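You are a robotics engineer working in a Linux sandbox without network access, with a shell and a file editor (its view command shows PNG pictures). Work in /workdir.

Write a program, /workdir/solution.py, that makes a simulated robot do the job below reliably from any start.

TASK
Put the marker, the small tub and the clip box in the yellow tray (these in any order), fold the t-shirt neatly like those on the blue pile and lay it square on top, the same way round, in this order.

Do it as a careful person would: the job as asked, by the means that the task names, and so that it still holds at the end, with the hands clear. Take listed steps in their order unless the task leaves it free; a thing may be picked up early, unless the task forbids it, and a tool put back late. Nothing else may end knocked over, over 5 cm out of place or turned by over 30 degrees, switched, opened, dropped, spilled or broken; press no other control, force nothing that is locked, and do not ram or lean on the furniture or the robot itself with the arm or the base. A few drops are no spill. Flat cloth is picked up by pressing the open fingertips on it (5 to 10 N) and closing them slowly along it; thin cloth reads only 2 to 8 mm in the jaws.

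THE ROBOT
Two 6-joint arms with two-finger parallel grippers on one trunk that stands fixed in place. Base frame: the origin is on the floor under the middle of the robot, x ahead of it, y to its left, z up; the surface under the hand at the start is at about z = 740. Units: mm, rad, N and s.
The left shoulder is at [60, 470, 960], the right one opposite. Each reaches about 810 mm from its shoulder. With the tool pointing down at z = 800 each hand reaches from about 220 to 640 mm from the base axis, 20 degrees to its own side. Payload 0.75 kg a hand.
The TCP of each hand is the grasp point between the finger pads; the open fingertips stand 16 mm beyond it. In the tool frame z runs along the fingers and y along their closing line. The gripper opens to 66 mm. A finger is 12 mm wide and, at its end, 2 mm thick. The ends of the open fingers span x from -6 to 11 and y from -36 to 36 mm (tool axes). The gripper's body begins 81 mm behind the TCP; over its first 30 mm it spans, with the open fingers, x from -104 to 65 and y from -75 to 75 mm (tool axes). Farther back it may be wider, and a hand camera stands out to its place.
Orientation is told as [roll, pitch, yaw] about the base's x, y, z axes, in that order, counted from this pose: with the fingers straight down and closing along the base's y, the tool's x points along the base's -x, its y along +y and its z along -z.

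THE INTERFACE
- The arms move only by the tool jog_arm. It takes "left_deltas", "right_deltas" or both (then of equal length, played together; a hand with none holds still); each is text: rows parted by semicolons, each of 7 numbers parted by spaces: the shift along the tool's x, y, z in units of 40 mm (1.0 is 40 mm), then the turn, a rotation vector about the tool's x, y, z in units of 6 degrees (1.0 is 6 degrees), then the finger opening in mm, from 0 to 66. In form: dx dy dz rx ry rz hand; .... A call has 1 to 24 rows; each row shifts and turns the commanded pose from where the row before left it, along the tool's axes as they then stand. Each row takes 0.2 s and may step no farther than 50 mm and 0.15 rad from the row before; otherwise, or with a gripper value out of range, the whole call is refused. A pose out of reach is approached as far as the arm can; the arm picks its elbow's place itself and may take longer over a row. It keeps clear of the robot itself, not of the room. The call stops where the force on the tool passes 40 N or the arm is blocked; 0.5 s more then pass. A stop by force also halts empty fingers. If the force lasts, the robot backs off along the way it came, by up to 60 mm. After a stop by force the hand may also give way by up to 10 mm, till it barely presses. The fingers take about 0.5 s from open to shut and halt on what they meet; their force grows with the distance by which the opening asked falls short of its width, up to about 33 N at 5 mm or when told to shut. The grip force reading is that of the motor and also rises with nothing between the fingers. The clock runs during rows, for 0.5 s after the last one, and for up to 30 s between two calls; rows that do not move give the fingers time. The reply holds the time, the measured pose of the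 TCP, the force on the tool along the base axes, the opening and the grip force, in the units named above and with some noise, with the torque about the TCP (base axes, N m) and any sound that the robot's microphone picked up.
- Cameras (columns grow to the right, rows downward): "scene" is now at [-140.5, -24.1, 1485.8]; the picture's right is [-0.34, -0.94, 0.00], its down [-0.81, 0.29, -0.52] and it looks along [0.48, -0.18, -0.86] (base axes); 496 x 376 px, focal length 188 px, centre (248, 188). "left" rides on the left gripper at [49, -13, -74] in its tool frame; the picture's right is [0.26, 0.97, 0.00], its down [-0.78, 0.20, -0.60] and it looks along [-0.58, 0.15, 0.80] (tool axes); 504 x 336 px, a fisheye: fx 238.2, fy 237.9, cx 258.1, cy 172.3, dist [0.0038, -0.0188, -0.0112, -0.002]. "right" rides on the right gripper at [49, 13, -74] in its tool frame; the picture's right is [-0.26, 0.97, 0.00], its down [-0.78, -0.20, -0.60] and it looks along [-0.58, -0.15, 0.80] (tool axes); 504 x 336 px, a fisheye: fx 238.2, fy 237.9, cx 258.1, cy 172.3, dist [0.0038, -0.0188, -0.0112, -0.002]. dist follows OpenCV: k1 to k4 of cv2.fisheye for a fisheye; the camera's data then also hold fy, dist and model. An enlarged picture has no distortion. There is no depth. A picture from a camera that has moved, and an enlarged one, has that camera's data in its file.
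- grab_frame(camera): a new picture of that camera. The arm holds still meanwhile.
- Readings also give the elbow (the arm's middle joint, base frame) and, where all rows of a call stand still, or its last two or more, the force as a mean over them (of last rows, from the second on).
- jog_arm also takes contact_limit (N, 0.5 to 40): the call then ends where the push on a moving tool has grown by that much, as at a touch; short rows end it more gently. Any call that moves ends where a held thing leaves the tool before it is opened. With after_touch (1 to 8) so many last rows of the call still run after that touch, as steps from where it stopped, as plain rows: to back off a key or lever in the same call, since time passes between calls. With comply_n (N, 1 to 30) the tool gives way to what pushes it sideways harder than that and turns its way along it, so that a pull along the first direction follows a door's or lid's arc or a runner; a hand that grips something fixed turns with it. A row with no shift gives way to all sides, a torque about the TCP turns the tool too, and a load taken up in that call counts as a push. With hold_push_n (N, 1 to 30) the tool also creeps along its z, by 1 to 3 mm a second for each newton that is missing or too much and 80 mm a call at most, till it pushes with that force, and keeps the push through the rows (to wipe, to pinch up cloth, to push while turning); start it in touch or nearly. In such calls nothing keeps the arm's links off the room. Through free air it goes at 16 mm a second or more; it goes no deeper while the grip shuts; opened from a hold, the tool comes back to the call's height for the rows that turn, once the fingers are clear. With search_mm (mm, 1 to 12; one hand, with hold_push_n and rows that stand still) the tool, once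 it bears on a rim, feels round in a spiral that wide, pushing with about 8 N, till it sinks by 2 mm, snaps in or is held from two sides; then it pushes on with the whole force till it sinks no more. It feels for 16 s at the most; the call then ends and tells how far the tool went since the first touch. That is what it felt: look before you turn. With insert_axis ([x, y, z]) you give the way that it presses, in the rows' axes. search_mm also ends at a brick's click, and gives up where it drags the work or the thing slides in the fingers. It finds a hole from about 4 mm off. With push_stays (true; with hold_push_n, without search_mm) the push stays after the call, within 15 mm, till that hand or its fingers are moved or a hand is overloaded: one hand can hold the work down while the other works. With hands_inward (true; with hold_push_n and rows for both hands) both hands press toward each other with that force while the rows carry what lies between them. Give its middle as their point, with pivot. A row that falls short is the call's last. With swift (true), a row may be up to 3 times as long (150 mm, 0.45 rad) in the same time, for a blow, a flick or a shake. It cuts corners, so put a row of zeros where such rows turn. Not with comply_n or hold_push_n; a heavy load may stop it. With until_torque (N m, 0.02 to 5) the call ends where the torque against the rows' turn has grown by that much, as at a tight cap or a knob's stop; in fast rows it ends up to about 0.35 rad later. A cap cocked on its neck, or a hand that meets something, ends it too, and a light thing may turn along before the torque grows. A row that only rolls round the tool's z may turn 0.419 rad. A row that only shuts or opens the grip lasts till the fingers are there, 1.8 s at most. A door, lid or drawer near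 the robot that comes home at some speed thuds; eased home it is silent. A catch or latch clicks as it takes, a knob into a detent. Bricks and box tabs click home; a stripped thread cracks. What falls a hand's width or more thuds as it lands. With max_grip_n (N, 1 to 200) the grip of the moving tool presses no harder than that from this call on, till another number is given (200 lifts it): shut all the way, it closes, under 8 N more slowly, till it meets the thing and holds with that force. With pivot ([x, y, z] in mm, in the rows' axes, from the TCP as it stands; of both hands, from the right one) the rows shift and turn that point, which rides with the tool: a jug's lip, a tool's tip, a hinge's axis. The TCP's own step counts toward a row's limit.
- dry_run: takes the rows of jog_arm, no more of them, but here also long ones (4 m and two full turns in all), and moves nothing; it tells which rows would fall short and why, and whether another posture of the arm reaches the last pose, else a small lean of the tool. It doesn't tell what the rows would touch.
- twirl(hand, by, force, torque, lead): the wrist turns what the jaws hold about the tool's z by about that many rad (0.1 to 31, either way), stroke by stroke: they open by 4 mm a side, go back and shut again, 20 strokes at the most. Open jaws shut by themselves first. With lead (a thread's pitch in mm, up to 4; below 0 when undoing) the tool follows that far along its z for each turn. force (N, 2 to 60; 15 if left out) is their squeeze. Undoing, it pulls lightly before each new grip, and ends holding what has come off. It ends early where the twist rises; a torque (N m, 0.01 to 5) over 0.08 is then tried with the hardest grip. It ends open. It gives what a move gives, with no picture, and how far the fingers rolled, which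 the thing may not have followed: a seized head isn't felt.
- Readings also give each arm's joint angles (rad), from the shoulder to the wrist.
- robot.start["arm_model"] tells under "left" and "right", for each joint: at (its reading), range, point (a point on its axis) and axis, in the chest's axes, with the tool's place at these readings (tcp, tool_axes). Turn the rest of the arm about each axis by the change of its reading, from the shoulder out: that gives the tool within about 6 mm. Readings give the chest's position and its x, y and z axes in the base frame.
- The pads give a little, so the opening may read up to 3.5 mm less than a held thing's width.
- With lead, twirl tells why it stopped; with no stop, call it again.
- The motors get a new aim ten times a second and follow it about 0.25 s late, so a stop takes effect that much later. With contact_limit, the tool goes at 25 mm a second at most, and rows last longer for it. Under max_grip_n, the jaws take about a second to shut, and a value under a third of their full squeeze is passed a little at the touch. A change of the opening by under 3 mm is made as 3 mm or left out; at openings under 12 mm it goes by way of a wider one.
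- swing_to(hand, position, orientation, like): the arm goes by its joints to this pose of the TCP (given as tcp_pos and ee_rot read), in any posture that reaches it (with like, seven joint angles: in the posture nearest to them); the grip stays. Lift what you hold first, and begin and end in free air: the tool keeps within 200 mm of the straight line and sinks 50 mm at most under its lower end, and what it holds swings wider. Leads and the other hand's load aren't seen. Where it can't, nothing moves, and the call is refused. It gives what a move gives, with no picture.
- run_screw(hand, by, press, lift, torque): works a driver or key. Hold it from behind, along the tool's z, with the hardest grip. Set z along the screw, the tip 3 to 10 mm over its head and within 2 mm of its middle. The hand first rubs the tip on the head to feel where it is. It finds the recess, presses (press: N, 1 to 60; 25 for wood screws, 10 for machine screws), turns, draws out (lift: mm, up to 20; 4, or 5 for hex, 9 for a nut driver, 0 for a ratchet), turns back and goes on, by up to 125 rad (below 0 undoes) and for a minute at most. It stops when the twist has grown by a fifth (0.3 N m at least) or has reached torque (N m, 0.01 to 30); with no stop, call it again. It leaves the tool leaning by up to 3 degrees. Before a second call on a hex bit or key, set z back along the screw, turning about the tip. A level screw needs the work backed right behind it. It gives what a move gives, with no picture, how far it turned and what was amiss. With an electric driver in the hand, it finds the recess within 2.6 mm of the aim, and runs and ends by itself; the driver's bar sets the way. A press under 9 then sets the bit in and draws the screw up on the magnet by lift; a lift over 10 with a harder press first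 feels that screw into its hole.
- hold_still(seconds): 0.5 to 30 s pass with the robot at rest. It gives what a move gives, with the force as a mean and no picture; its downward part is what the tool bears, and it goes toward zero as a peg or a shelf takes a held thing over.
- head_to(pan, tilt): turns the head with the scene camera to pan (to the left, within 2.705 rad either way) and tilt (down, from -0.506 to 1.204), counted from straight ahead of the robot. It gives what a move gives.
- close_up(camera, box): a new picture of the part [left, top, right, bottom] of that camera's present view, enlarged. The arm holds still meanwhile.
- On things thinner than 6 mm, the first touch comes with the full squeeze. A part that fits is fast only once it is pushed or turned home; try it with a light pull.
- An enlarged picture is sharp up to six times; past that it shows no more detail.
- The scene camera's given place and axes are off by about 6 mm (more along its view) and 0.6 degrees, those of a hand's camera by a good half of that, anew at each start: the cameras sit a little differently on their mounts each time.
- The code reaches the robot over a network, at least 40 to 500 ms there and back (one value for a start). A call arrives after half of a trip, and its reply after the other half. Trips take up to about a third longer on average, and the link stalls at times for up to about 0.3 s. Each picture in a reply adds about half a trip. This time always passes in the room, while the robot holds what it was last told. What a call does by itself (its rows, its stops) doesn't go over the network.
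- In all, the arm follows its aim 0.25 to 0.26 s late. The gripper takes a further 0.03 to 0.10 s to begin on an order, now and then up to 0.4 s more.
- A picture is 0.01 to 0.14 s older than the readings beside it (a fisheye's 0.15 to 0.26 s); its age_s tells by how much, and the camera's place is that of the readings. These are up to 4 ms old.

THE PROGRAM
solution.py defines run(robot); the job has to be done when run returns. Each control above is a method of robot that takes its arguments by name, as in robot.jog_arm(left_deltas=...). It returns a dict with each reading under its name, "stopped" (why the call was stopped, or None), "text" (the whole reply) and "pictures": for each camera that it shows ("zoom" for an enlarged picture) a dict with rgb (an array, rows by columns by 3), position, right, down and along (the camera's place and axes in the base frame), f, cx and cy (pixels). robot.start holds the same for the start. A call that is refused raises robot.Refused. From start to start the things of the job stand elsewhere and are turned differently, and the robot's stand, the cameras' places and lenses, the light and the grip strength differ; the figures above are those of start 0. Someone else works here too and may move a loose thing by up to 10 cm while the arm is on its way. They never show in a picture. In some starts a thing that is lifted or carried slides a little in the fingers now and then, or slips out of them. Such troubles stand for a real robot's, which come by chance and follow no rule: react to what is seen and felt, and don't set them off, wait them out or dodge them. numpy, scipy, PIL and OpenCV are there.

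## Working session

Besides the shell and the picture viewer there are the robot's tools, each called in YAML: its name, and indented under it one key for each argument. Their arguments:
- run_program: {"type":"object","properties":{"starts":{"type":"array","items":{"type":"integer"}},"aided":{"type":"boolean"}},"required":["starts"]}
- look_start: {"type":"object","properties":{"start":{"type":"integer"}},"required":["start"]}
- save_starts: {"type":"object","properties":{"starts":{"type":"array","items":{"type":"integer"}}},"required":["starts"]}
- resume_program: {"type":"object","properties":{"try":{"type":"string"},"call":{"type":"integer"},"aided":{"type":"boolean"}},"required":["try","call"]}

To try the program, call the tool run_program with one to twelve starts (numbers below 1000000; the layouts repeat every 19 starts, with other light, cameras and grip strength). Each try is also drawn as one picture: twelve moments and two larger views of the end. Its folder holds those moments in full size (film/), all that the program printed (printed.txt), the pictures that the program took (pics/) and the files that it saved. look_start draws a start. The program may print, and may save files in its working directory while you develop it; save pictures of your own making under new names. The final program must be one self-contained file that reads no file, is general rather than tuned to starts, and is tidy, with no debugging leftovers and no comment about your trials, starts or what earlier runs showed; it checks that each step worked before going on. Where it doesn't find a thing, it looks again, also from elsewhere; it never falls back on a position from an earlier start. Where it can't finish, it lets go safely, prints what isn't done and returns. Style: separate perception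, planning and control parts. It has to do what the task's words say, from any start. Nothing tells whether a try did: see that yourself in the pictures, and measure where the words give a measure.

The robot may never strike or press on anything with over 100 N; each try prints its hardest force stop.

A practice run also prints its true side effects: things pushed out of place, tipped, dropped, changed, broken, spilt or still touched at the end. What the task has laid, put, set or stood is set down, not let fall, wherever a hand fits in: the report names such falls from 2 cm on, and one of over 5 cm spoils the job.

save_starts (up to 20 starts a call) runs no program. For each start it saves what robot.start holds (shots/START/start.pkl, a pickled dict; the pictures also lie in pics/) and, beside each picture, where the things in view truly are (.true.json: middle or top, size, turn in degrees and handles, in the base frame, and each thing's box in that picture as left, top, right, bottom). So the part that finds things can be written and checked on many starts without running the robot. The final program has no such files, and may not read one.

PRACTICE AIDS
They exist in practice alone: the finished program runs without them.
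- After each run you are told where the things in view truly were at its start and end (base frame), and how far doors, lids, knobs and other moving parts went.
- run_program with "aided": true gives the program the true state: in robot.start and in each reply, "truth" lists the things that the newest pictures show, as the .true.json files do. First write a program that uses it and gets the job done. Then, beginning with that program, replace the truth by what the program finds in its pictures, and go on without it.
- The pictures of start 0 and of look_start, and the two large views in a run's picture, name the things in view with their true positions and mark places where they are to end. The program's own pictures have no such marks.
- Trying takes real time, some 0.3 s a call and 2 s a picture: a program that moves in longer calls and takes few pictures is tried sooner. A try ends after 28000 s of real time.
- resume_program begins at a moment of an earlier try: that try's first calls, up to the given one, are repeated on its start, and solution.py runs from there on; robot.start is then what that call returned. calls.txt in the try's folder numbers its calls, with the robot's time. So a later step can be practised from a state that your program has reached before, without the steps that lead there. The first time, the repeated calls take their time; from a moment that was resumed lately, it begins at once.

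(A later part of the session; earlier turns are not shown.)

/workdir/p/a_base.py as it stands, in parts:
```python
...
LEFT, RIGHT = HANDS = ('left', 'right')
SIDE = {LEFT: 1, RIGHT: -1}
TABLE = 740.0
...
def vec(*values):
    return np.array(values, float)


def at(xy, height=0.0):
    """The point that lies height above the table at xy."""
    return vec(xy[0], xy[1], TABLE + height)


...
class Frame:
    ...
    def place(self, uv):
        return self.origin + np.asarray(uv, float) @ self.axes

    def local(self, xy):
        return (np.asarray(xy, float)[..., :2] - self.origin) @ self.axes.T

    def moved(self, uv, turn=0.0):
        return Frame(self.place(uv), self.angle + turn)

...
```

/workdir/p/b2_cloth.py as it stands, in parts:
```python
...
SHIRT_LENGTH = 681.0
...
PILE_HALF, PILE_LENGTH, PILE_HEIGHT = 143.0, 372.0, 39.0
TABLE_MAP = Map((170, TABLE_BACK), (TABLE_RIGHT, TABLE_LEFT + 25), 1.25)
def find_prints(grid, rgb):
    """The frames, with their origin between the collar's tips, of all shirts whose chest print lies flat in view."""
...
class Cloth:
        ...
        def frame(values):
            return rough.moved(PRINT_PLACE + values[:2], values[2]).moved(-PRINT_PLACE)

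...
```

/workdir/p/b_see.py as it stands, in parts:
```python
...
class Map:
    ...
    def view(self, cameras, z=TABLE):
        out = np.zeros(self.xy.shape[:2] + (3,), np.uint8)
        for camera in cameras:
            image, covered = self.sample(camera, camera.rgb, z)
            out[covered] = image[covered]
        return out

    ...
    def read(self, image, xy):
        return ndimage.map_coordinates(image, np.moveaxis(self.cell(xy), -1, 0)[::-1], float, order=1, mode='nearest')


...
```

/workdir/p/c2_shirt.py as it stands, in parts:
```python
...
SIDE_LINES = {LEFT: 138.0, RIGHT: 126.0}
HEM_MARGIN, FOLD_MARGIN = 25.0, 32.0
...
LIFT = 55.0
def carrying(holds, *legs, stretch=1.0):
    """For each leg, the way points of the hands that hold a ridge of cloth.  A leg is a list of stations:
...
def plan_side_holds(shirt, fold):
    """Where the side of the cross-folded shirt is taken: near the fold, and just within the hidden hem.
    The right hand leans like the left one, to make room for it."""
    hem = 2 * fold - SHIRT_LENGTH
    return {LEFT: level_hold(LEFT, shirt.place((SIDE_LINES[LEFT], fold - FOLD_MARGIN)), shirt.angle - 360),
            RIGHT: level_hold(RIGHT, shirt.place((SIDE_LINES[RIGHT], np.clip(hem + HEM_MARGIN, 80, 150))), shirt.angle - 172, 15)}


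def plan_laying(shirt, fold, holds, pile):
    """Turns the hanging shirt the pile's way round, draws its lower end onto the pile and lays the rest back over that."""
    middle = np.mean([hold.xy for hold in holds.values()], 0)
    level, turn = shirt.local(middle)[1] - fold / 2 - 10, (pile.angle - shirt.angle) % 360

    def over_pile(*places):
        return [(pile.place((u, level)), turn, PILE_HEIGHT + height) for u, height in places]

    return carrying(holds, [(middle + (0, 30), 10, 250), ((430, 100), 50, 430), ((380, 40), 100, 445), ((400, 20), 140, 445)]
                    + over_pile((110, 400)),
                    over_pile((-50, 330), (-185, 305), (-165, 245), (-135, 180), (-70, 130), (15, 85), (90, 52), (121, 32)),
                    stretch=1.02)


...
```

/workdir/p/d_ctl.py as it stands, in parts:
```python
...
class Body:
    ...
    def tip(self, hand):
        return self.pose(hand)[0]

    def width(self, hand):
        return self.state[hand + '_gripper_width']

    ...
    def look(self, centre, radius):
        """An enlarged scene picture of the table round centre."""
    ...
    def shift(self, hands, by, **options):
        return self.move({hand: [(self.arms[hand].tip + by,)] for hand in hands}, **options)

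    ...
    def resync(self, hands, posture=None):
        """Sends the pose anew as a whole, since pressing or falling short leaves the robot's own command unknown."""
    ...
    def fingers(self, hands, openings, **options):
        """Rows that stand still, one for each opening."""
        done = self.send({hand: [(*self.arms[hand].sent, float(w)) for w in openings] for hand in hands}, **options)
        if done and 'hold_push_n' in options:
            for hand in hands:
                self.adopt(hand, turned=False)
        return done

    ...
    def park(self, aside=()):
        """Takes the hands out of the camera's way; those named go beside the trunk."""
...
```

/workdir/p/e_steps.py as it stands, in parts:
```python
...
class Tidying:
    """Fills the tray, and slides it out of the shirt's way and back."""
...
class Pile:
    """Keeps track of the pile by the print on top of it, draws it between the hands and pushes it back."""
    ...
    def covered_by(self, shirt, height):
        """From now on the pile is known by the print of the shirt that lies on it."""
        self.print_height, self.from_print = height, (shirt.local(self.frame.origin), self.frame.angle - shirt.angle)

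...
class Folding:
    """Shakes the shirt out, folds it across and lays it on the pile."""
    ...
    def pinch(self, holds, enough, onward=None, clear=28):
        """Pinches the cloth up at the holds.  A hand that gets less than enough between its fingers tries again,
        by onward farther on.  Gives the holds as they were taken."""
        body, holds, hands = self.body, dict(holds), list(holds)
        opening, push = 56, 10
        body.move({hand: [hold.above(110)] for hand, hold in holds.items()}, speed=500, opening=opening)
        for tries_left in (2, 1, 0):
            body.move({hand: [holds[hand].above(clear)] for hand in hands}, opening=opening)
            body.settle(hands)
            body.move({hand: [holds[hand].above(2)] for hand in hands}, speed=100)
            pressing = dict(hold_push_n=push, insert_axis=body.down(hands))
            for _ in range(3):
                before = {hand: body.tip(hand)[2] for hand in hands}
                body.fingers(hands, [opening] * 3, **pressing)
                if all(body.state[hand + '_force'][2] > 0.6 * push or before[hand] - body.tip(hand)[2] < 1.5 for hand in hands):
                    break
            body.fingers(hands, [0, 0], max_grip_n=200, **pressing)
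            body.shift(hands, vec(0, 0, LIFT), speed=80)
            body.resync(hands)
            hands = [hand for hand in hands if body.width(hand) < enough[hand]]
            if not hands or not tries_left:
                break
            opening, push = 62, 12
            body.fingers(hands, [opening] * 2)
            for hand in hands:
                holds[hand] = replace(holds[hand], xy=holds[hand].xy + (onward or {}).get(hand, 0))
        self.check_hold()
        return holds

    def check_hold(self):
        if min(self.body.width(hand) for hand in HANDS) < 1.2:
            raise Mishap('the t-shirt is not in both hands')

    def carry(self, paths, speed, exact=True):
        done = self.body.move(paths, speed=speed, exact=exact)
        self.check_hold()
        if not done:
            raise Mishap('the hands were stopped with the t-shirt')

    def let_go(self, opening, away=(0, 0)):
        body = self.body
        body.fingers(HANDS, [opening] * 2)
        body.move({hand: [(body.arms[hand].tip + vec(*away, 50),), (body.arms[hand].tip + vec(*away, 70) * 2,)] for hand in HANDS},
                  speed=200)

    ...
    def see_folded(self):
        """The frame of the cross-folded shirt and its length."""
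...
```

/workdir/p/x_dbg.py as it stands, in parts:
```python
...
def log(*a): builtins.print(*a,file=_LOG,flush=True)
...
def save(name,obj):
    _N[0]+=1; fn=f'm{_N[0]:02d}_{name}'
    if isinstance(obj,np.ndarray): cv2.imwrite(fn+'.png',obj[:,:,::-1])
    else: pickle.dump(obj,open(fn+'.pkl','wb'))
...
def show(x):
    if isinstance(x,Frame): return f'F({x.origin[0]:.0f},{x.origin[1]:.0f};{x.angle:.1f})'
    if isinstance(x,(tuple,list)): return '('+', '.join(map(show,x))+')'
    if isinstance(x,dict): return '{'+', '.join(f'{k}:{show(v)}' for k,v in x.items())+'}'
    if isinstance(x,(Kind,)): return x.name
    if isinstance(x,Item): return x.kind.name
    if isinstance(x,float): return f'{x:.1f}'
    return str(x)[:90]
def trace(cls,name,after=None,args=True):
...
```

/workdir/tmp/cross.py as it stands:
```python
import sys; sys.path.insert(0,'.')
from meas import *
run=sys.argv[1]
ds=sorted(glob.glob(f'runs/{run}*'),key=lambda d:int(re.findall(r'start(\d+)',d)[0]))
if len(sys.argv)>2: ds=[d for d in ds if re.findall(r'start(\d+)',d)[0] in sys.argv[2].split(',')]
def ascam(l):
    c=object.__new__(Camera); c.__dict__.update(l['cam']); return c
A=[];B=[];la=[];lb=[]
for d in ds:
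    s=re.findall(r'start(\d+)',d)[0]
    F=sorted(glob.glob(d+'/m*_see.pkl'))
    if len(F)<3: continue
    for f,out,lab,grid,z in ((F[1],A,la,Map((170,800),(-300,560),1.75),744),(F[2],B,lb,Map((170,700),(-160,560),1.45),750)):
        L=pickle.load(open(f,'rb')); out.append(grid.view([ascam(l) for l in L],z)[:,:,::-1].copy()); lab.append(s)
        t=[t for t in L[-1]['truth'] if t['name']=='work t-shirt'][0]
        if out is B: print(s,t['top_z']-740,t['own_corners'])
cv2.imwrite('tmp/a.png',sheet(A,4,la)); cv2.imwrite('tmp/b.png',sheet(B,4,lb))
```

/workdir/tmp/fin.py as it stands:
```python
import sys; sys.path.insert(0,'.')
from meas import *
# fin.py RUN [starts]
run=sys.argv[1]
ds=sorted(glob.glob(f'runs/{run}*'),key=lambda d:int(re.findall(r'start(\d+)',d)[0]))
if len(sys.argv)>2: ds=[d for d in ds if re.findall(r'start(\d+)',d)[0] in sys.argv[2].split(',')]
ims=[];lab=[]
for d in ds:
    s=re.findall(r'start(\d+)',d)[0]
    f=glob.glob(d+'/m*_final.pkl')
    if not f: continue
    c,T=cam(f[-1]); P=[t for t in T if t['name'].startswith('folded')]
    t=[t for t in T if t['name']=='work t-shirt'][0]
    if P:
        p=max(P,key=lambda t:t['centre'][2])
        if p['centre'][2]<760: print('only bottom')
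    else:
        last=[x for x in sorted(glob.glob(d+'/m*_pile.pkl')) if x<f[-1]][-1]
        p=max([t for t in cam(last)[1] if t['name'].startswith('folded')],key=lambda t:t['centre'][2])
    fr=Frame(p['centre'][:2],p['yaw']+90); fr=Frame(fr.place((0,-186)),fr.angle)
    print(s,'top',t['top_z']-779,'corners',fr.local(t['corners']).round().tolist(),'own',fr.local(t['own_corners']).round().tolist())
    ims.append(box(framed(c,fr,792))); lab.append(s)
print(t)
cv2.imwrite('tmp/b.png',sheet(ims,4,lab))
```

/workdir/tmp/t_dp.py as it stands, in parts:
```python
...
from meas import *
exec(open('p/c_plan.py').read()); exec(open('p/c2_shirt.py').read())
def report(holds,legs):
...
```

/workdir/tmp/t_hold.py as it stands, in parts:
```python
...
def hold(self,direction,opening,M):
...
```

```bash
cd /workdir; grep "^lean" runs/022_start0/printed.txt | cut -c1-230
```

```text
lean 15 [15.  1.] 15 h 2 2 (gap 270-6k) :: right hand would fall short: row 11, 12, 13, 14, 15, 16, 17, 18, 19, 20 (row 11: joint 2 at its end (1 is at the shoulder); short by 7.0 mm and 0.0 rad; no clear posture reaches the last 
lean 15 [15.  1.] 15 h 2 55 (gap 270-6k) :: right hand would fall short: row 11, 12, 13, 14, 15, 16, 17, 18, 19, 20 (row 11: the arm would meet the other arm; short by 8.0 mm and 0.0 rad; no clear posture reaches the last pose fro
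lean 15 [15.  1.] 15 h 55 2 (gap 270-6k) :: right hand would fall short: row 11, 12, 13, 14, 15, 16, 17, 18, 19, 20 (row 11: joint 2 at its end (1 is at the shoulder); short by 7.0 mm and 0.0 rad; no clear posture reaches the last
lean 15 [15.  1.] 15 h 110 110 (gap 270-6k) :: right hand would fall short: row 10, 11, 12, 13, 14, 15, 16, 17, 18, 19, 20 (row 10: the arm is stretched; short by 7.0 mm and 0.0 rad; no clear posture reaches the last pose from her
lean 25 [25.  1.] 15 h 2 2 (gap 270-6k) :: right hand would fall short: row 11, 12, 13, 14, 15, 16, 17, 18, 19, 20 (row 11: joint 2 at its end (1 is at the shoulder); short by 7.0 mm and 0.0 rad; no clear posture reaches the last 
lean 25 [25.  1.] 15 h 2 55 (gap 270-6k) :: right hand would fall short: row 5, 6, 7, 8, 9, 10, 11, 12, 13, 14, 15, 16, 17, 18, 19, 20 (row 5: the arm would meet the other arm; short by 3.0 mm and 0.0 rad; no clear posture reaches
lean 25 [25.  1.] 15 h 55 2 (gap 270-6k) :: right hand would fall short: row 11, 12, 13, 14, 15, 16, 17, 18, 19, 20 (row 11: joint 2 at its end (1 is at the shoulder); short by 7.0 mm and 0.0 rad; no clear posture reaches the last
lean 25 [25.  1.] 15 h 110 110 (gap 270-6k) :: right hand would fall short: row 10, 11, 12, 13, 14, 15, 16, 17, 18, 19, 20 (row 10: the arm is stretched; short by 7.0 mm and 0.0 rad; no clear posture reaches the last pose from her
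lean 25 [25.  1.] 25 h 2 2 (gap 270-6k) :: right hand would fall short: row 1, 18, 19, 20 (row 1: the arm would meet the robot's body; short by 19.0 mm and 0.017 rad; no clear posture reaches the last pose from here; it does with 
lean 25 [25.  1.] 25 h 2 55 (gap 270-6k) :: right hand would fall short: row 10, 11, 12, 13, 14, 15, 16, 17, 18, 19, 20 (row 10: the arm would meet the other arm; short by 8.0 mm and 0.0 rad; no clear posture reaches the last pose
lean 25 [25.  1.] 25 h 55 2 (gap 270-6k) :: right hand would fall short: row 1, 18, 19, 20 (row 1: the arm would meet the robot's body; short by 19.0 mm and 0.017 rad; no clear posture reaches the last pose from here; it does with
lean 25 [25.  1.] 25 h 110 110 (gap 270-6k) :: right hand would fall short: row 19, 20 (row 19: joint 2 at its end (1 is at the shoulder); short by 5.0 mm and 0.0 rad; no clear posture reaches the last pose from here; it does with
lean 28 [28.  1.] 0 h 2 2 (gap 270-6k) :: right hand would fall short: row 11, 12, 13, 14, 15, 16, 17, 18, 19, 20 (row 11: the arm would meet the other arm; short by 5.0 mm and 0.0 rad; no clear posture reaches the last pose from 
lean 28 [28.  1.] 0 h 2 55 (gap 270-6k) :: right hand would fall short: row 7, 8, 9, 10, 11, 12, 13, 14, 15, 16, 17, 18, 19, 20 (row 7: the arm would meet the other arm; short by 6.0 mm and 0.0 rad; no clear posture reaches the la
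lean 28 [28.  1.] 0 h 55 2 (gap 270-6k) :: right hand would fall short: row 13, 14, 15, 16, 17, 18, 19, 20 (row 13: joint 2 at its end (1 is at the shoulder); short by 6.0 mm and 0.0 rad; no clear posture reaches the last pose fro
lean 28 [28.  1.] 0 h 110 110 (gap 270-6k) :: right hand would fall short: row 12, 13, 14, 15, 16, 17, 18, 19, 20 (row 12: the arm is stretched; short by 9.0 mm and 0.0 rad; no clear posture reaches the last pose from here; it doe
lean 15 [15.  1.] 25 h 2 2 (gap 270-6k) :: right hand would fall short: row 1, 18, 19, 20 (row 1: the arm would meet the robot's body; short by 19.0 mm and 0.017 rad; no clear posture reaches the last pose from here; it does with 
lean 15 [15.  1.] 25 h 2 55 (gap 270-6k) :: right hand would fall short: row 15, 16, 17, 18, 19, 20 (row 15: the arm would meet the other arm; short by 6.0 mm and 0.0 rad; no clear posture reaches the last pose from here; it does 
lean 15 [15.  1.] 25 h 55 2 (gap 270-6k) :: right hand would fall short: row 1, 18, 19, 20 (row 1: the arm would meet the robot's body; short by 19.0 mm and 0.017 rad; no clear posture reaches the last pose from here; it does with
lean 15 [15.  1.] 25 h 110 110 (gap 270-6k) :: right hand would fall short: row 19, 20 (row 19: joint 2 at its end (1 is at the shoulder); short by 5.0 mm and 0.0 rad; no clear posture reaches the last pose from here; it does with
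```

```bash
cd /workdir; python3 - <<'E'
s=open('p/e_steps.py').read()
a=s.index("            body.shift(hands, vec(0, 0, LIFT), speed=80)"); b=s.index("        self.check_hold()\n        return holds")
s=s[:a]+'''            hands = [hand for hand in hands if body.width(hand) < enough[hand]]
            if not hands or not tries_left:
                break
            opening, push = 62, 12
            body.fingers(hands, [opening] * 2)
            body.shift(hands, vec(0, 0, clear), speed=80)
            body.resync(hands)
            for hand in hands:
                holds[hand] = replace(holds[hand], xy=holds[hand].xy + (onward or {}).get(hand, 0))
        body.shift(HANDS, vec(0, 0, LIFT), speed=80)
        body.resync(HANDS)
'''+s[b:]
open('p/e_steps.py','w').write(s)
s=open('p/c2_shirt.py').read()
s=s.replace('''    hem = 2 * fold - SHIRT_LENGTH
    return {LEFT''','''    level = max(np.clip(2 * fold - SHIRT_LENGTH + HEM_MARGIN, 80, 150), 292 - shirt.place((SIDE_LINES[RIGHT], 0))[0])
    return {LEFT''').replace("np.clip(hem + HEM_MARGIN, 80, 150))), shirt.angle - 172, 15)","level)), shirt.angle - 172, 18)").replace("fold / 2 - 10","fold / 2 - 16")
open('p/c2_shirt.py','w').write(s)
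E
cat > p/x_var.py <<'E'
STARTS=[0,2,3,4,6,7,9,10,11,12,13,16]
V={}
def variant(st):
    global FOLD_MARGIN
    k=STARTS.index(st) if st in STARTS else 0
    V.update(high=k%2,margin=(16,32)[k//2%2],stretch=(1.02,1.05,1.035)[k//4],square=k//4==2); FOLD_MARGIN=V['margin']; log('VARIANT',V)
def plan_laying(shirt, fold, holds, pile):
    middle = np.mean([hold.xy for hold in holds.values()], 0)
    level, turn = shirt.local(middle)[1] - fold / 2 - 16, (pile.angle - shirt.angle) % 360
    def over_pile(*places): return [(pile.place((u, level)), turn, PILE_HEIGHT + height) for u, height in places]
    if V['high']: first=[(middle + (0, 40), 15, 300), ((420, 120), 55, 500), ((380, 70), 100, 530), ((390, 30), 140, 540)]+over_pile((100, 500))
    else: first=[(middle + (0, 30), 10, 250), ((430, 100), 50, 430), ((380, 40), 100, 445), ((400, 20), 140, 445)]+over_pile((110, 400))
    legs=carrying(holds, first, over_pile((-50, 330), (-185, 305)), over_pile((-165, 245), (-135, 180), (-70, 130), (15, 85), (90, 52), (121, 32)), stretch=V['stretch'])
    if V['square']:
        for leg in legs:
            for hand in HANDS: leg[hand]=[(t+vec(0,0,SIDE[hand]*8*np.clip((t[2]-TABLE-70)/200,0,1)),y,l) for t,y,l in leg[hand]]
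    return legs
def lay_on_pile(self):
    body, pile = self.body, self.pile
    shirt, fold = self.see_folded()
    holds = self.pinch(plan_side_holds(shirt, fold), {LEFT: 2.6, RIGHT: 5.0}, {RIGHT: 18 * shirt.axes[1]})
    log('PILEFRAME',show(pile.frame),'HOLDS',holds)
    for n,leg,speed,h in zip(('hang','turn','end'),plan_laying(shirt,fold,holds,pile.frame),(200,155,155),(230,170,50)):
        self.carry(leg,speed)
        if n=='hang': body.fingers(HANDS,[0]*2)
        body.look(at(np.mean([body.tip(x) for x in HANDS],0) if n!='end' else pile.frame.origin,h),380 if n!='end' else 320); save('p'+n,LOOKS[-1]['cam']['rgb'])
    self.let_go(22, 10 * pile.frame.axes[0])
    body.park()
    height = PILE_HEIGHT + 20
    rgb = TABLE_MAP.view([body.look(at(pile.frame.origin, height), 320)], TABLE + height)
    pile.covered_by((find_prints(TABLE_MAP, rgb) or [pile.frame.moved((0,-186))])[0], height)
Folding.lay_on_pile=lay_on_pile
trace(Folding,'lay_on_pile')
Pile.put_back=lambda s:None
Tidying.put_back=lambda s:None
E
sed -i "s/    return str(x)\[:90\]/    if isinstance(x,Hold): return f'H({x.xy[0]:.0f},{x.xy[1]:.0f};{x.yaw:.0f};{x.tilt.round()})'\n    return str(x)[:90]/" p/x_dbg.py
./mk.sh a_base.py b_see.py b1_things.py b2_cloth.py c_plan.py c1_things.py c2_shirt.py d_ctl.py e_steps.py x_dbg.py x_var.py; python3 mock.py 7 0 16 2>&1 | tail -30; grep -E "VARIANT|HOLDS|!!" tmp/mock/log.txt
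```

```text
JOINT left (0, 8, -2, [826.0, 439.0, 835.0]) t 233
REACH left (829.0, 438.0, 759.0) 631 t 239
REACH left (829.0, 438.0, 759.0) 631 t 240
REACH left (810.0, 439.0, 776.0) 604 t 241
7 ok 265
JOINT left (0, 8, -2, [826.0, 439.0, 835.0]) t 231
REACH left (829.0, 438.0, 759.0) 631 t 237
REACH left (829.0, 438.0, 759.0) 631 t 238
REACH left (810.0, 439.0, 776.0) 604 t 239
0 ok 263
JOINT left (0, 8, -2, [826.0, 439.0, 835.0]) t 236
REACH left (829.0, 438.0, 759.0) 631 t 242
REACH left (829.0, 438.0, 759.0) 631 t 243
REACH left (810.0, 439.0, 776.0) 604 t 244
16 ok 268
VARIANT {'high': 1, 'margin': 32, 'stretch': 1.035, 'square': True}
PILEFRAME F(428,-135;-14.0) HOLDS {'left': Hold(xy=array([564.7,  77.1]), yaw=np.float64(-184.4934316211164), tilt=array([23.4, -1.8])), 'right': Hold(xy=array([329.3, 107.7]), yaw=np.float64(13.5065683788836), tilt=array([22.9,  5.5]))}
```

run_program:
  starts: [0,2,3,4,6,7,9,10,11,12,13,16]
  aided: true

```text
start 0: the program ran to its end; ended at 116 s after 111 calls; force stops 0; side effects: none; picture: runs/023_start0/film.png
truly, at the start (base frame, mm): marker middle [644.0, 165.0, 750.0], turned -50.0 degrees; yellow tray top [347.0, 167.0, 744.0], turned -89.0 degrees; small tub middle [491.0, 227.0, 763.0], turned -79.0 degrees; clip box middle [515.0, 84.0, 754.0], turned -105.0 degrees; work t-shirt middle [543.0, -171.0, 757.0], its own corners (two of the hem, then the upper outer ends) [[769.0, -450.0, 742.0], [291.0, -436.0, 742.0], [457.0, 14.0, 743.0], [637.0, -1.0, 741.0]], the middle of its top edge [566.0, -48.0, 776.0], 49% lying open; yellow tray middle [347.0, 167.0, 755.0], turned -89.0 degrees
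truly, at the end (base frame, mm): marker middle [644.0, 165.0, 750.0], turned -50.0 degrees; yellow tray top [353.0, 167.0, 744.0], turned -89.0 degrees; small tub middle [324.0, 223.0, 767.0], turned -94.0 degrees; clip box middle [331.0, 123.0, 758.0], turned -87.0 degrees; work t-shirt middle [543.0, -171.0, 757.0], its own corners (two of the hem, then the upper outer ends) [[769.0, -450.0, 742.0], [291.0, -436.0, 742.0], [457.0, 14.0, 743.0], [637.0, -1.0, 741.0]], the middle of its top edge [566.0, -48.0, 776.0], 49% lying open; folded blue t-shirt middle [508.0, -749.0, 769.0], turned -95.0 degrees; yellow tray middle [353.0, 167.0, 755.0], turned -89.0 degrees; folded blue t-shirt middle [525.0, -752.0, 749.0], turned -97.0 degrees
Not done: the three things are not all in the tray, and the t-shirt is not folded (the marker does not lie still).

start 2: the program ran to its end; ended at 318 s after 246 calls; force stops 0; side effects: tee pile was pushed out of place; picture: runs/023_start2/film.png
truly, at the start (base frame, mm): marker middle [660.0, 170.0, 750.0], turned -77.0 degrees; yellow tray top [356.0, 161.0, 744.0], turned -94.0 degrees; small tub middle [513.0, 242.0, 763.0], turned -73.0 degrees; clip box middle [518.0, 136.0, 754.0], turned -93.0 degrees; work t-shirt middle [543.0, -171.0, 757.0], its own corners (two of the hem, then the upper outer ends) [[769.0, -450.0, 742.0], [291.0, -436.0, 742.0], [457.0, 14.0, 743.0], [637.0, -1.0, 741.0]], the middle of its top edge [566.0, -48.0, 776.0], 49% lying open; yellow tray middle [356.0, 161.0, 755.0], turned -94.0 degrees
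truly, at the end (base frame, mm): marker middle [798.0, 491.0, 754.0], turned -3.0 degrees; small tub middle [742.0, 429.0, 767.0], turned 4.0 degrees; clip box middle [841.0, 431.0, 758.0], turned 0.0 degrees; work t-shirt middle [412.0, -134.0, 790.0], its own corners (two of the hem, then the upper outer ends) [[568.0, -122.0, 780.0], [524.0, -212.0, 781.0], [455.0, -100.0, 780.0], [505.0, -157.0, 780.0]], the middle of its top edge [586.0, -185.0, 781.0], 30% lying open; folded blue t-shirt middle [432.0, -144.0, 769.0], turned -106.0 degrees; folded blue t-shirt middle [447.0, -138.0, 749.0], turned -108.0 degrees

start 3: the program ran to its end; ended at 263 s after 203 calls; force stops 0; side effects: tee pile was pushed out of place; picture: runs/023_start3/film.png
truly, at the start (base frame, mm): marker middle [569.0, 117.0, 750.0], turned -92.0 degrees; yellow tray top [346.0, 233.0, 744.0], turned -90.0 degrees; small tub middle [494.0, 239.0, 763.0], turned -80.0 degrees; clip box middle [497.0, 126.0, 754.0], turned -131.0 degrees; work t-shirt middle [543.0, -171.0, 757.0], its own corners (two of the hem, then the upper outer ends) [[769.0, -450.0, 742.0], [291.0, -436.0, 742.0], [457.0, 14.0, 743.0], [637.0, -1.0, 741.0]], the middle of its top edge [566.0, -48.0, 776.0], 49% lying open; yellow tray middle [346.0, 233.0, 755.0], turned -90.0 degrees
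truly, at the end (base frame, mm): marker middle [786.0, 497.0, 754.0], turned 1.0 degrees; small tub middle [740.0, 429.0, 767.0], turned 3.0 degrees; clip box middle [830.0, 437.0, 758.0], turned 1.0 degrees; work t-shirt middle [401.0, -144.0, 790.0], its own corners (two of the hem, then the upper outer ends) [[466.0, -157.0, 794.0], [506.0, -227.0, 783.0], [433.0, -127.0, 780.0], [428.0, -214.0, 788.0]], the middle of its top edge [595.0, -197.0, 781.0], 31% lying open; folded blue t-shirt middle [431.0, -150.0, 769.0], turned -107.0 degrees; folded blue t-shirt middle [447.0, -157.0, 749.0], turned -109.0 degrees

start 4: the program ran to its end; ended at 290 s after 188 calls; force stops 0; side effects: tee pile was pushed out of place; picture: runs/023_start4/film.png
truly, at the start (base frame, mm): marker middle [609.0, 145.0, 750.0], turned -73.0 degrees; yellow tray top [362.0, 210.0, 744.0], turned -90.0 degrees; small tub middle [504.0, 238.0, 763.0], turned -73.0 degrees; clip box middle [497.0, 127.0, 754.0], turned -101.0 degrees; work t-shirt middle [543.0, -171.0, 757.0], its own corners (two of the hem, then the upper outer ends) [[769.0, -449.0, 742.0], [292.0, -436.0, 742.0], [457.0, 14.0, 743.0], [637.0, 0.0, 741.0]], the middle of its top edge [566.0, -48.0, 776.0], 49% lying open; yellow tray middle [362.0, 210.0, 755.0], turned -90.0 degrees
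truly, at the end (base frame, mm): marker middle [791.0, 499.0, 754.0], turned -3.0 degrees; small tub middle [740.0, 434.0, 767.0], turned 7.0 degrees; clip box middle [836.0, 435.0, 758.0], turned 1.0 degrees; work t-shirt middle [416.0, -142.0, 790.0], its own corners (two of the hem, then the upper outer ends) [[575.0, -137.0, 780.0], [544.0, -212.0, 781.0], [472.0, -100.0, 780.0], [471.0, -189.0, 787.0]], the middle of its top edge [588.0, -195.0, 781.0], 29% lying open; folded blue t-shirt middle [429.0, -148.0, 769.0], turned -107.0 degrees; folded blue t-shirt middle [443.0, -141.0, 749.0], turned -110.0 degrees

start 6: the program ran to its end; ended at 261 s after 206 calls; force stops 0; side effects: tee pile was pushed out of place; picture: runs/023_start6/film.png
truly, at the start (base frame, mm): marker middle [624.0, 192.0, 750.0], turned -71.0 degrees; yellow tray top [365.0, 190.0, 744.0], turned -90.0 degrees; small tub middle [505.0, 253.0, 763.0], turned -78.0 degrees; clip box middle [510.0, 139.0, 754.0], turned -102.0 degrees; work t-shirt middle [543.0, -171.0, 757.0], its own corners (two of the hem, then the upper outer ends) [[769.0, -450.0, 742.0], [291.0, -436.0, 742.0], [457.0, 14.0, 743.0], [637.0, -1.0, 741.0]], the middle of its top edge [566.0, -48.0, 776.0], 49% lying open; yellow tray middle [365.0, 190.0, 755.0], turned -90.0 degrees
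truly, at the end (base frame, mm): marker middle [793.0, 500.0, 754.0], turned -2.0 degrees; small tub middle [743.0, 438.0, 767.0], turned -2.0 degrees; clip box middle [832.0, 437.0, 758.0], turned 0.0 degrees; work t-shirt middle [351.0, -129.0, 779.0], its own corners (two of the hem, then the upper outer ends) [[301.0, -230.0, 797.0], [221.0, -93.0, 707.0], [427.0, -59.0, 780.0], [516.0, -117.0, 780.0]], the middle of its top edge [585.0, -196.0, 781.0], 35% lying open; folded blue t-shirt middle [426.0, -132.0, 769.0], turned -105.0 degrees; folded blue t-shirt middle [441.0, -126.0, 749.0], turned -108.0 degrees

start 7: the program ran to its end; ended at 277 s after 228 calls; force stops 0; side effects: tee pile was pushed out of place; picture: runs/023_start7/film.png
truly, at the start (base frame, mm): marker middle [575.0, 169.0, 750.0], turned -88.0 degrees; yellow tray top [344.0, 221.0, 744.0], turned -91.0 degrees; small tub middle [502.0, 232.0, 763.0], turned -48.0 degrees; clip box middle [497.0, 105.0, 754.0], turned -74.0 degrees; work t-shirt middle [543.0, -171.0, 757.0], its own corners (two of the hem, then the upper outer ends) [[769.0, -450.0, 742.0], [291.0, -436.0, 742.0], [457.0, 14.0, 743.0], [637.0, -1.0, 741.0]], the middle of its top edge [566.0, -48.0, 776.0], 49% lying open; yellow tray middle [344.0, 221.0, 755.0], turned -91.0 degrees
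truly, at the end (base frame, mm): marker middle [794.0, 504.0, 754.0], turned 0.0 degrees; small tub middle [745.0, 434.0, 767.0], turned 39.0 degrees; clip box middle [836.0, 442.0, 758.0], turned 2.0 degrees; work t-shirt middle [416.0, -138.0, 776.0], its own corners (two of the hem, then the upper outer ends) [[570.0, -96.0, 781.0], [498.0, -195.0, 781.0], [462.0, -153.0, 780.0], [469.0, -178.0, 793.0]], the middle of its top edge [596.0, -183.0, 781.0], 31% lying open; folded blue t-shirt middle [506.0, -224.0, 769.0], turned -96.0 degrees; folded blue t-shirt middle [501.0, -215.0, 749.0], turned -99.0 degrees

start 9: the program ran to its end; ended at 268 s after 194 calls; force stops 0; side effects: tee pile was pushed out of place; picture: runs/023_start9/film.png
truly, at the start (base frame, mm): marker middle [611.0, 139.0, 750.0], turned -60.0 degrees; yellow tray top [363.0, 180.0, 744.0], turned -95.0 degrees; small tub middle [508.0, 205.0, 763.0], turned -96.0 degrees; clip box middle [517.0, 125.0, 754.0], turned -87.0 degrees; work t-shirt middle [543.0, -171.0, 757.0], its own corners (two of the hem, then the upper outer ends) [[769.0, -450.0, 742.0], [291.0, -436.0, 742.0], [457.0, 14.0, 743.0], [637.0, -1.0, 741.0]], the middle of its top edge [566.0, -48.0, 776.0], 49% lying open; yellow tray middle [363.0, 180.0, 755.0], turned -95.0 degrees
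truly, at the end (base frame, mm): marker middle [798.0, 500.0, 754.0], turned 0.0 degrees; small tub middle [743.0, 430.0, 767.0], turned -11.0 degrees; clip box middle [838.0, 436.0, 758.0], turned 0.0 degrees; work t-shirt middle [411.0, -133.0, 791.0], its own corners (two of the hem, then the upper outer ends) [[538.0, -127.0, 781.0], [524.0, -182.0, 781.0], [440.0, -96.0, 780.0], [460.0, -186.0, 788.0]], the middle of its top edge [598.0, -179.0, 781.0], 30% lying open; folded blue t-shirt middle [434.0, -141.0, 769.0], turned -105.0 degrees; folded blue t-shirt middle [449.0, -135.0, 749.0], turned -107.0 degrees

start 10: the program ran to its end; ended at 322 s after 207 calls; force stops 0; side effects: tee pile was pushed out of place; picture: runs/023_start10/film.png
truly, at the start (base frame, mm): marker middle [663.0, 112.0, 750.0], turned -53.0 degrees; yellow tray top [344.0, 156.0, 744.0], turned -88.0 degrees; small tub middle [493.0, 211.0, 763.0], turned -82.0 degrees; clip box middle [498.0, 64.0, 754.0], turned -114.0 degrees; work t-shirt middle [543.0, -171.0, 757.0], its own corners (two of the hem, then the upper outer ends) [[769.0, -449.0, 742.0], [292.0, -436.0, 742.0], [457.0, 14.0, 743.0], [637.0, 0.0, 741.0]], the middle of its top edge [566.0, -48.0, 776.0], 49% lying open; yellow tray middle [344.0, 156.0, 755.0], turned -88.0 degrees
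truly, at the end (base frame, mm): marker middle [782.0, 497.0, 754.0], turned -5.0 degrees; small tub middle [741.0, 423.0, 767.0], turned -9.0 degrees; clip box middle [835.0, 438.0, 758.0], turned -1.0 degrees; work t-shirt middle [366.0, -143.0, 783.0], its own corners (two of the hem, then the upper outer ends) [[356.0, -229.0, 787.0], [225.0, -126.0, 668.0], [464.0, -92.0, 780.0], [480.0, -171.0, 785.0]], the middle of its top edge [597.0, -187.0, 781.0], 33% lying open; folded blue t-shirt middle [436.0, -142.0, 769.0], turned -103.0 degrees; folded blue t-shirt middle [451.0, -138.0, 749.0], turned -106.0 degrees

start 11: the program ran to its end; ended at 341 s after 212 calls; force stops 0; side effects: tee pile was pushed out of place; picture: runs/023_start11/film.png
truly, at the start (base frame, mm): marker middle [647.0, 130.0, 750.0], turned -104.0 degrees; yellow tray top [355.0, 179.0, 744.0], turned -95.0 degrees; small tub middle [510.0, 251.0, 763.0], turned -66.0 degrees; clip box middle [512.0, 145.0, 754.0], turned -102.0 degrees; work t-shirt middle [543.0, -171.0, 757.0], its own corners (two of the hem, then the upper outer ends) [[769.0, -449.0, 742.0], [292.0, -436.0, 742.0], [457.0, 14.0, 743.0], [637.0, 0.0, 741.0]], the middle of its top edge [566.0, -48.0, 776.0], 49% lying open; yellow tray middle [355.0, 179.0, 755.0], turned -95.0 degrees
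truly, at the end (base frame, mm): marker middle [797.0, 499.0, 754.0], turned 0.0 degrees; small tub middle [744.0, 435.0, 767.0], turned 14.0 degrees; clip box middle [836.0, 435.0, 758.0], turned 1.0 degrees; work t-shirt middle [395.0, -134.0, 791.0], its own corners (two of the hem, then the upper outer ends) [[524.0, -137.0, 780.0], [490.0, -183.0, 782.0], [417.0, -84.0, 780.0], [444.0, -196.0, 789.0]], the middle of its top edge [582.0, -185.0, 781.0], 30% lying open; folded blue t-shirt middle [426.0, -143.0, 769.0], turned -105.0 degrees; folded blue t-shirt middle [442.0, -140.0, 749.0], turned -107.0 degrees

start 12: the program ran to its end; ended at 332 s after 196 calls; force stops 0; side effects: tee pile was pushed out of place; picture: runs/023_start12/film.png
truly, at the start (base frame, mm): marker middle [583.0, 180.0, 750.0], turned -80.0 degrees; yellow tray top [341.0, 148.0, 744.0], turned -90.0 degrees; small tub middle [494.0, 215.0, 763.0], turned -68.0 degrees; clip box middle [510.0, 115.0, 754.0], turned -120.0 degrees; work t-shirt middle [543.0, -171.0, 757.0], its own corners (two of the hem, then the upper outer ends) [[769.0, -450.0, 742.0], [291.0, -436.0, 742.0], [457.0, 14.0, 743.0], [637.0, -1.0, 741.0]], the middle of its top edge [566.0, -48.0, 776.0], 49% lying open; yellow tray middle [341.0, 148.0, 755.0], turned -90.0 degrees
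truly, at the end (base frame, mm): marker middle [795.0, 503.0, 754.0], turned 0.0 degrees; small tub middle [742.0, 439.0, 767.0], turned 7.0 degrees; clip box middle [840.0, 440.0, 758.0], turned -1.0 degrees; work t-shirt middle [402.0, -129.0, 790.0], its own corners (two of the hem, then the upper outer ends) [[553.0, -113.0, 781.0], [499.0, -164.0, 781.0], [454.0, -79.0, 780.0], [464.0, -185.0, 788.0]], the middle of its top edge [581.0, -196.0, 781.0], 30% lying open; folded blue t-shirt middle [430.0, -142.0, 769.0], turned -106.0 degrees; folded blue t-shirt middle [445.0, -137.0, 749.0], turned -108.0 degrees

start 13: the program ran to its end; ended at 68 s after 65 calls; force stops 0; side effects: none; picture: runs/023_start13/film.png
truly, at the start (base frame, mm): marker middle [650.0, 169.0, 750.0], turned -111.0 degrees; yellow tray top [356.0, 181.0, 744.0], turned -93.0 degrees; small tub middle [513.0, 242.0, 763.0], turned -96.0 degrees; clip box middle [493.0, 75.0, 754.0], turned -129.0 degrees; work t-shirt middle [543.0, -171.0, 757.0], its own corners (two of the hem, then the upper outer ends) [[769.0, -450.0, 742.0], [291.0, -436.0, 742.0], [457.0, 14.0, 743.0], [637.0, -1.0, 741.0]], the middle of its top edge [566.0, -48.0, 776.0], 49% lying open; yellow tray middle [356.0, 181.0, 755.0], turned -93.0 degrees
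truly, at the end (base frame, mm): marker middle [650.0, 169.0, 750.0], turned -111.0 degrees; yellow tray top [356.0, 181.0, 744.0], turned -93.0 degrees; small tub middle [513.0, 242.0, 763.0], turned -96.0 degrees; clip box middle [493.0, 75.0, 754.0], turned -129.0 degrees; work t-shirt middle [543.0, -171.0, 757.0], its own corners (two of the hem, then the upper outer ends) [[769.0, -450.0, 742.0], [291.0, -436.0, 742.0], [457.0, 14.0, 743.0], [637.0, -1.0, 741.0]], the middle of its top edge [566.0, -48.0, 776.0], 49% lying open; folded blue t-shirt middle [498.0, -740.0, 769.0], turned -75.0 degrees; folded blue t-shirt middle [510.0, -730.0, 749.0], turned -78.0 degrees; yellow tray middle [356.0, 181.0, 755.0], turned -93.0 degrees
Not done: the three things are not all in the tray, and the t-shirt is not folded (the cameras do not agree on where the table is).

start 16: the program ran to its end; ended at 293 s after 198 calls; force stops 0; side effects: tee pile was pushed out of place; picture: runs/023_start16/film.png
truly, at the start (base frame, mm): marker middle [680.0, 152.0, 750.0], turned -58.0 degrees; yellow tray top [363.0, 206.0, 744.0], turned -96.0 degrees; small tub middle [499.0, 218.0, 763.0], turned -67.0 degrees; clip box middle [495.0, 97.0, 754.0], turned -104.0 degrees; work t-shirt middle [543.0, -171.0, 757.0], its own corners (two of the hem, then the upper outer ends) [[769.0, -450.0, 742.0], [291.0, -436.0, 742.0], [457.0, 14.0, 743.0], [637.0, -1.0, 741.0]], the middle of its top edge [566.0, -48.0, 776.0], 49% lying open; yellow tray middle [363.0, 206.0, 755.0], turned -96.0 degrees
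truly, at the end (base frame, mm): marker middle [789.0, 495.0, 754.0], turned -2.0 degrees; small tub middle [747.0, 431.0, 767.0], turned 23.0 degrees; clip box middle [844.0, 434.0, 758.0], turned 0.0 degrees; work t-shirt middle [409.0, -120.0, 791.0], its own corners (two of the hem, then the upper outer ends) [[559.0, -40.0, 795.0], [427.0, -84.0, 785.0], [506.0, -94.0, 780.0], [533.0, -61.0, 785.0]], the middle of its top edge [609.0, -189.0, 772.0], 32% lying open; folded blue t-shirt middle [425.0, -137.0, 769.0], turned -106.0 degrees; folded blue t-shirt middle [440.0, -132.0, 749.0], turned -109.0 degrees
```

```bash
cd /workdir; grep -h VARIANT runs/023_start{2,3,4,6,7,9,10,11,12,16}/log.txt; python3 tmp/cross.py 023; cp tmp/b.png tmp/c.png; python3 tmp/fin.py 023
```

```text
VARIANT {'high': 1, 'margin': 16, 'stretch': 1.02, 'square': False}
VARIANT {'high': 0, 'margin': 32, 'stretch': 1.02, 'square': False}
VARIANT {'high': 1, 'margin': 32, 'stretch': 1.02, 'square': False}
VARIANT {'high': 0, 'margin': 16, 'stretch': 1.05, 'square': False}
VARIANT {'high': 1, 'margin': 16, 'stretch': 1.05, 'square': False}
VARIANT {'high': 0, 'margin': 32, 'stretch': 1.05, 'square': False}
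VARIANT {'high': 1, 'margin': 32, 'stretch': 1.05, 'square': False}
VARIANT {'high': 0, 'margin': 16, 'stretch': 1.035, 'square': True}
VARIANT {'high': 1, 'margin': 16, 'stretch': 1.035, 'square': True}
VARIANT {'high': 1, 'margin': 32, 'stretch': 1.035, 'square': True}
2 27.0 [[299.0, 2.0, 742.0], [270.0, 372.0, 741.0], [324.0, 505.0, 756.0], [338.0, -21.0, 744.0]]
3 39.0 [[334.0, -22.0, 742.0], [271.0, 448.0, 744.0], [303.0, 489.0, 755.0], [305.0, 10.0, 741.0]]
4 38.0 [[285.0, -17.0, 742.0], [256.0, 437.0, 742.0], [315.0, 479.0, 759.0], [331.0, -21.0, 745.0]]
6 33.0 [[315.0, -17.0, 742.0], [275.0, 349.0, 741.0], [317.0, 489.0, 754.0], [319.0, 0.0, 750.0]]
7 33.0 [[302.0, -19.0, 742.0], [274.0, 450.0, 742.0], [305.0, 475.0, 757.0], [355.0, -37.0, 768.0]]
9 31.0 [[315.0, -19.0, 742.0], [266.0, 467.0, 742.0], [334.0, 515.0, 747.0], [326.0, 0.0, 745.0]]
10 28.0 [[290.0, 2.0, 742.0], [266.0, 400.0, 742.0], [326.0, 495.0, 754.0], [344.0, -35.0, 741.0]]
11 33.0 [[297.0, 15.0, 742.0], [276.0, 463.0, 742.0], [320.0, 479.0, 755.0], [334.0, -38.0, 763.0]]
12 32.0 [[307.0, -5.0, 742.0], [280.0, 459.0, 742.0], [306.0, 472.0, 762.0], [330.0, -24.0, 744.0]]
16 34.0 [[302.0, 29.0, 741.0], [375.0, 442.0, 742.0], [280.0, 492.0, 759.0], [326.0, -9.0, 741.0]]
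2 top 46.0 corners [[-141.0, 374.0], [-133.0, 42.0], [145.0, 46.0], [135.0, 367.0]] own [[59.0, 61.0], [-40.0, 79.0], [49.0, 176.0], [8.0, 112.0]]
3 top 37.0 corners [[-156.0, 371.0], [-133.0, 28.0], [131.0, 23.0], [143.0, 382.0]] own [[4.0, 150.0], [-52.0, 92.0], [23.0, 191.0], [-62.0, 170.0]]
4 top 41.0 corners [[-143.0, 361.0], [-141.0, 38.0], [155.0, 51.0], [142.0, 356.0]] own [[53.0, 50.0], [-28.0, 57.0], [58.0, 159.0], [-27.0, 134.0]]
6 top 44.0 corners [[-155.0, 412.0], [-101.0, 0.0], [162.0, 50.0], [141.0, 377.0]] own [[-127.0, 281.0], [-15.0, 394.0], [71.0, 204.0], [38.0, 103.0]]
7 top 28.0 corners [[-38.0, 473.0], [-100.0, 153.0], [194.0, 87.0], [261.0, 401.0]] own [[134.0, 136.0], [28.0, 197.0], [66.0, 237.0], [42.0, 228.0]]
9 top 43.0 corners [[-150.0, 364.0], [-130.0, 32.0], [149.0, 40.0], [135.0, 377.0]] own [[40.0, 89.0], [-16.0, 88.0], [45.0, 192.0], [-37.0, 149.0]]
10 top 54.0 corners [[-145.0, 429.0], [-136.0, 38.0], [150.0, 54.0], [141.0, 357.0]] own [[-103.0, 244.0], [-32.0, 395.0], [55.0, 170.0], [-18.0, 137.0]]
11 top 43.0 corners [[-151.0, 374.0], [-132.0, 55.0], [140.0, 35.0], [149.0, 370.0]] own [[31.0, 93.0], [-22.0, 114.0], [55.0, 210.0], [-47.0, 155.0]]
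12 top 48.0 corners [[-129.0, 383.0], [-133.0, 44.0], [146.0, 35.0], [142.0, 368.0]] own [[62.0, 76.0], [-2.0, 114.0], [67.0, 180.0], [-32.0, 141.0]]
16 top 56.0 corners [[-122.0, 382.0], [-136.0, 10.0], [157.0, 26.0], [142.0, 361.0]] own [[130.0, 84.0], [51.0, 199.0], [64.0, 120.0], [103.0, 103.0]]
{'name': 'work t-shirt', 'centre': [409.0, -120.0, 791.0], 'corners': [[203.0, -200.0, 811.0], [557.0, -316.0, 779.0], [622.0, -30.0, 774.0], [296.0, 48.0, 798.0]], 'top_z': 835.0, 'own_corners': [[559.0, -40.0, 795.0], [427.0, -84.0, 785.0], [506.0, -94.0, 780.0], [533.0, -61.0, 785.0]], 'lies_open': 0.32, 'neck': [609.0, -189.0, 772.0]}
```

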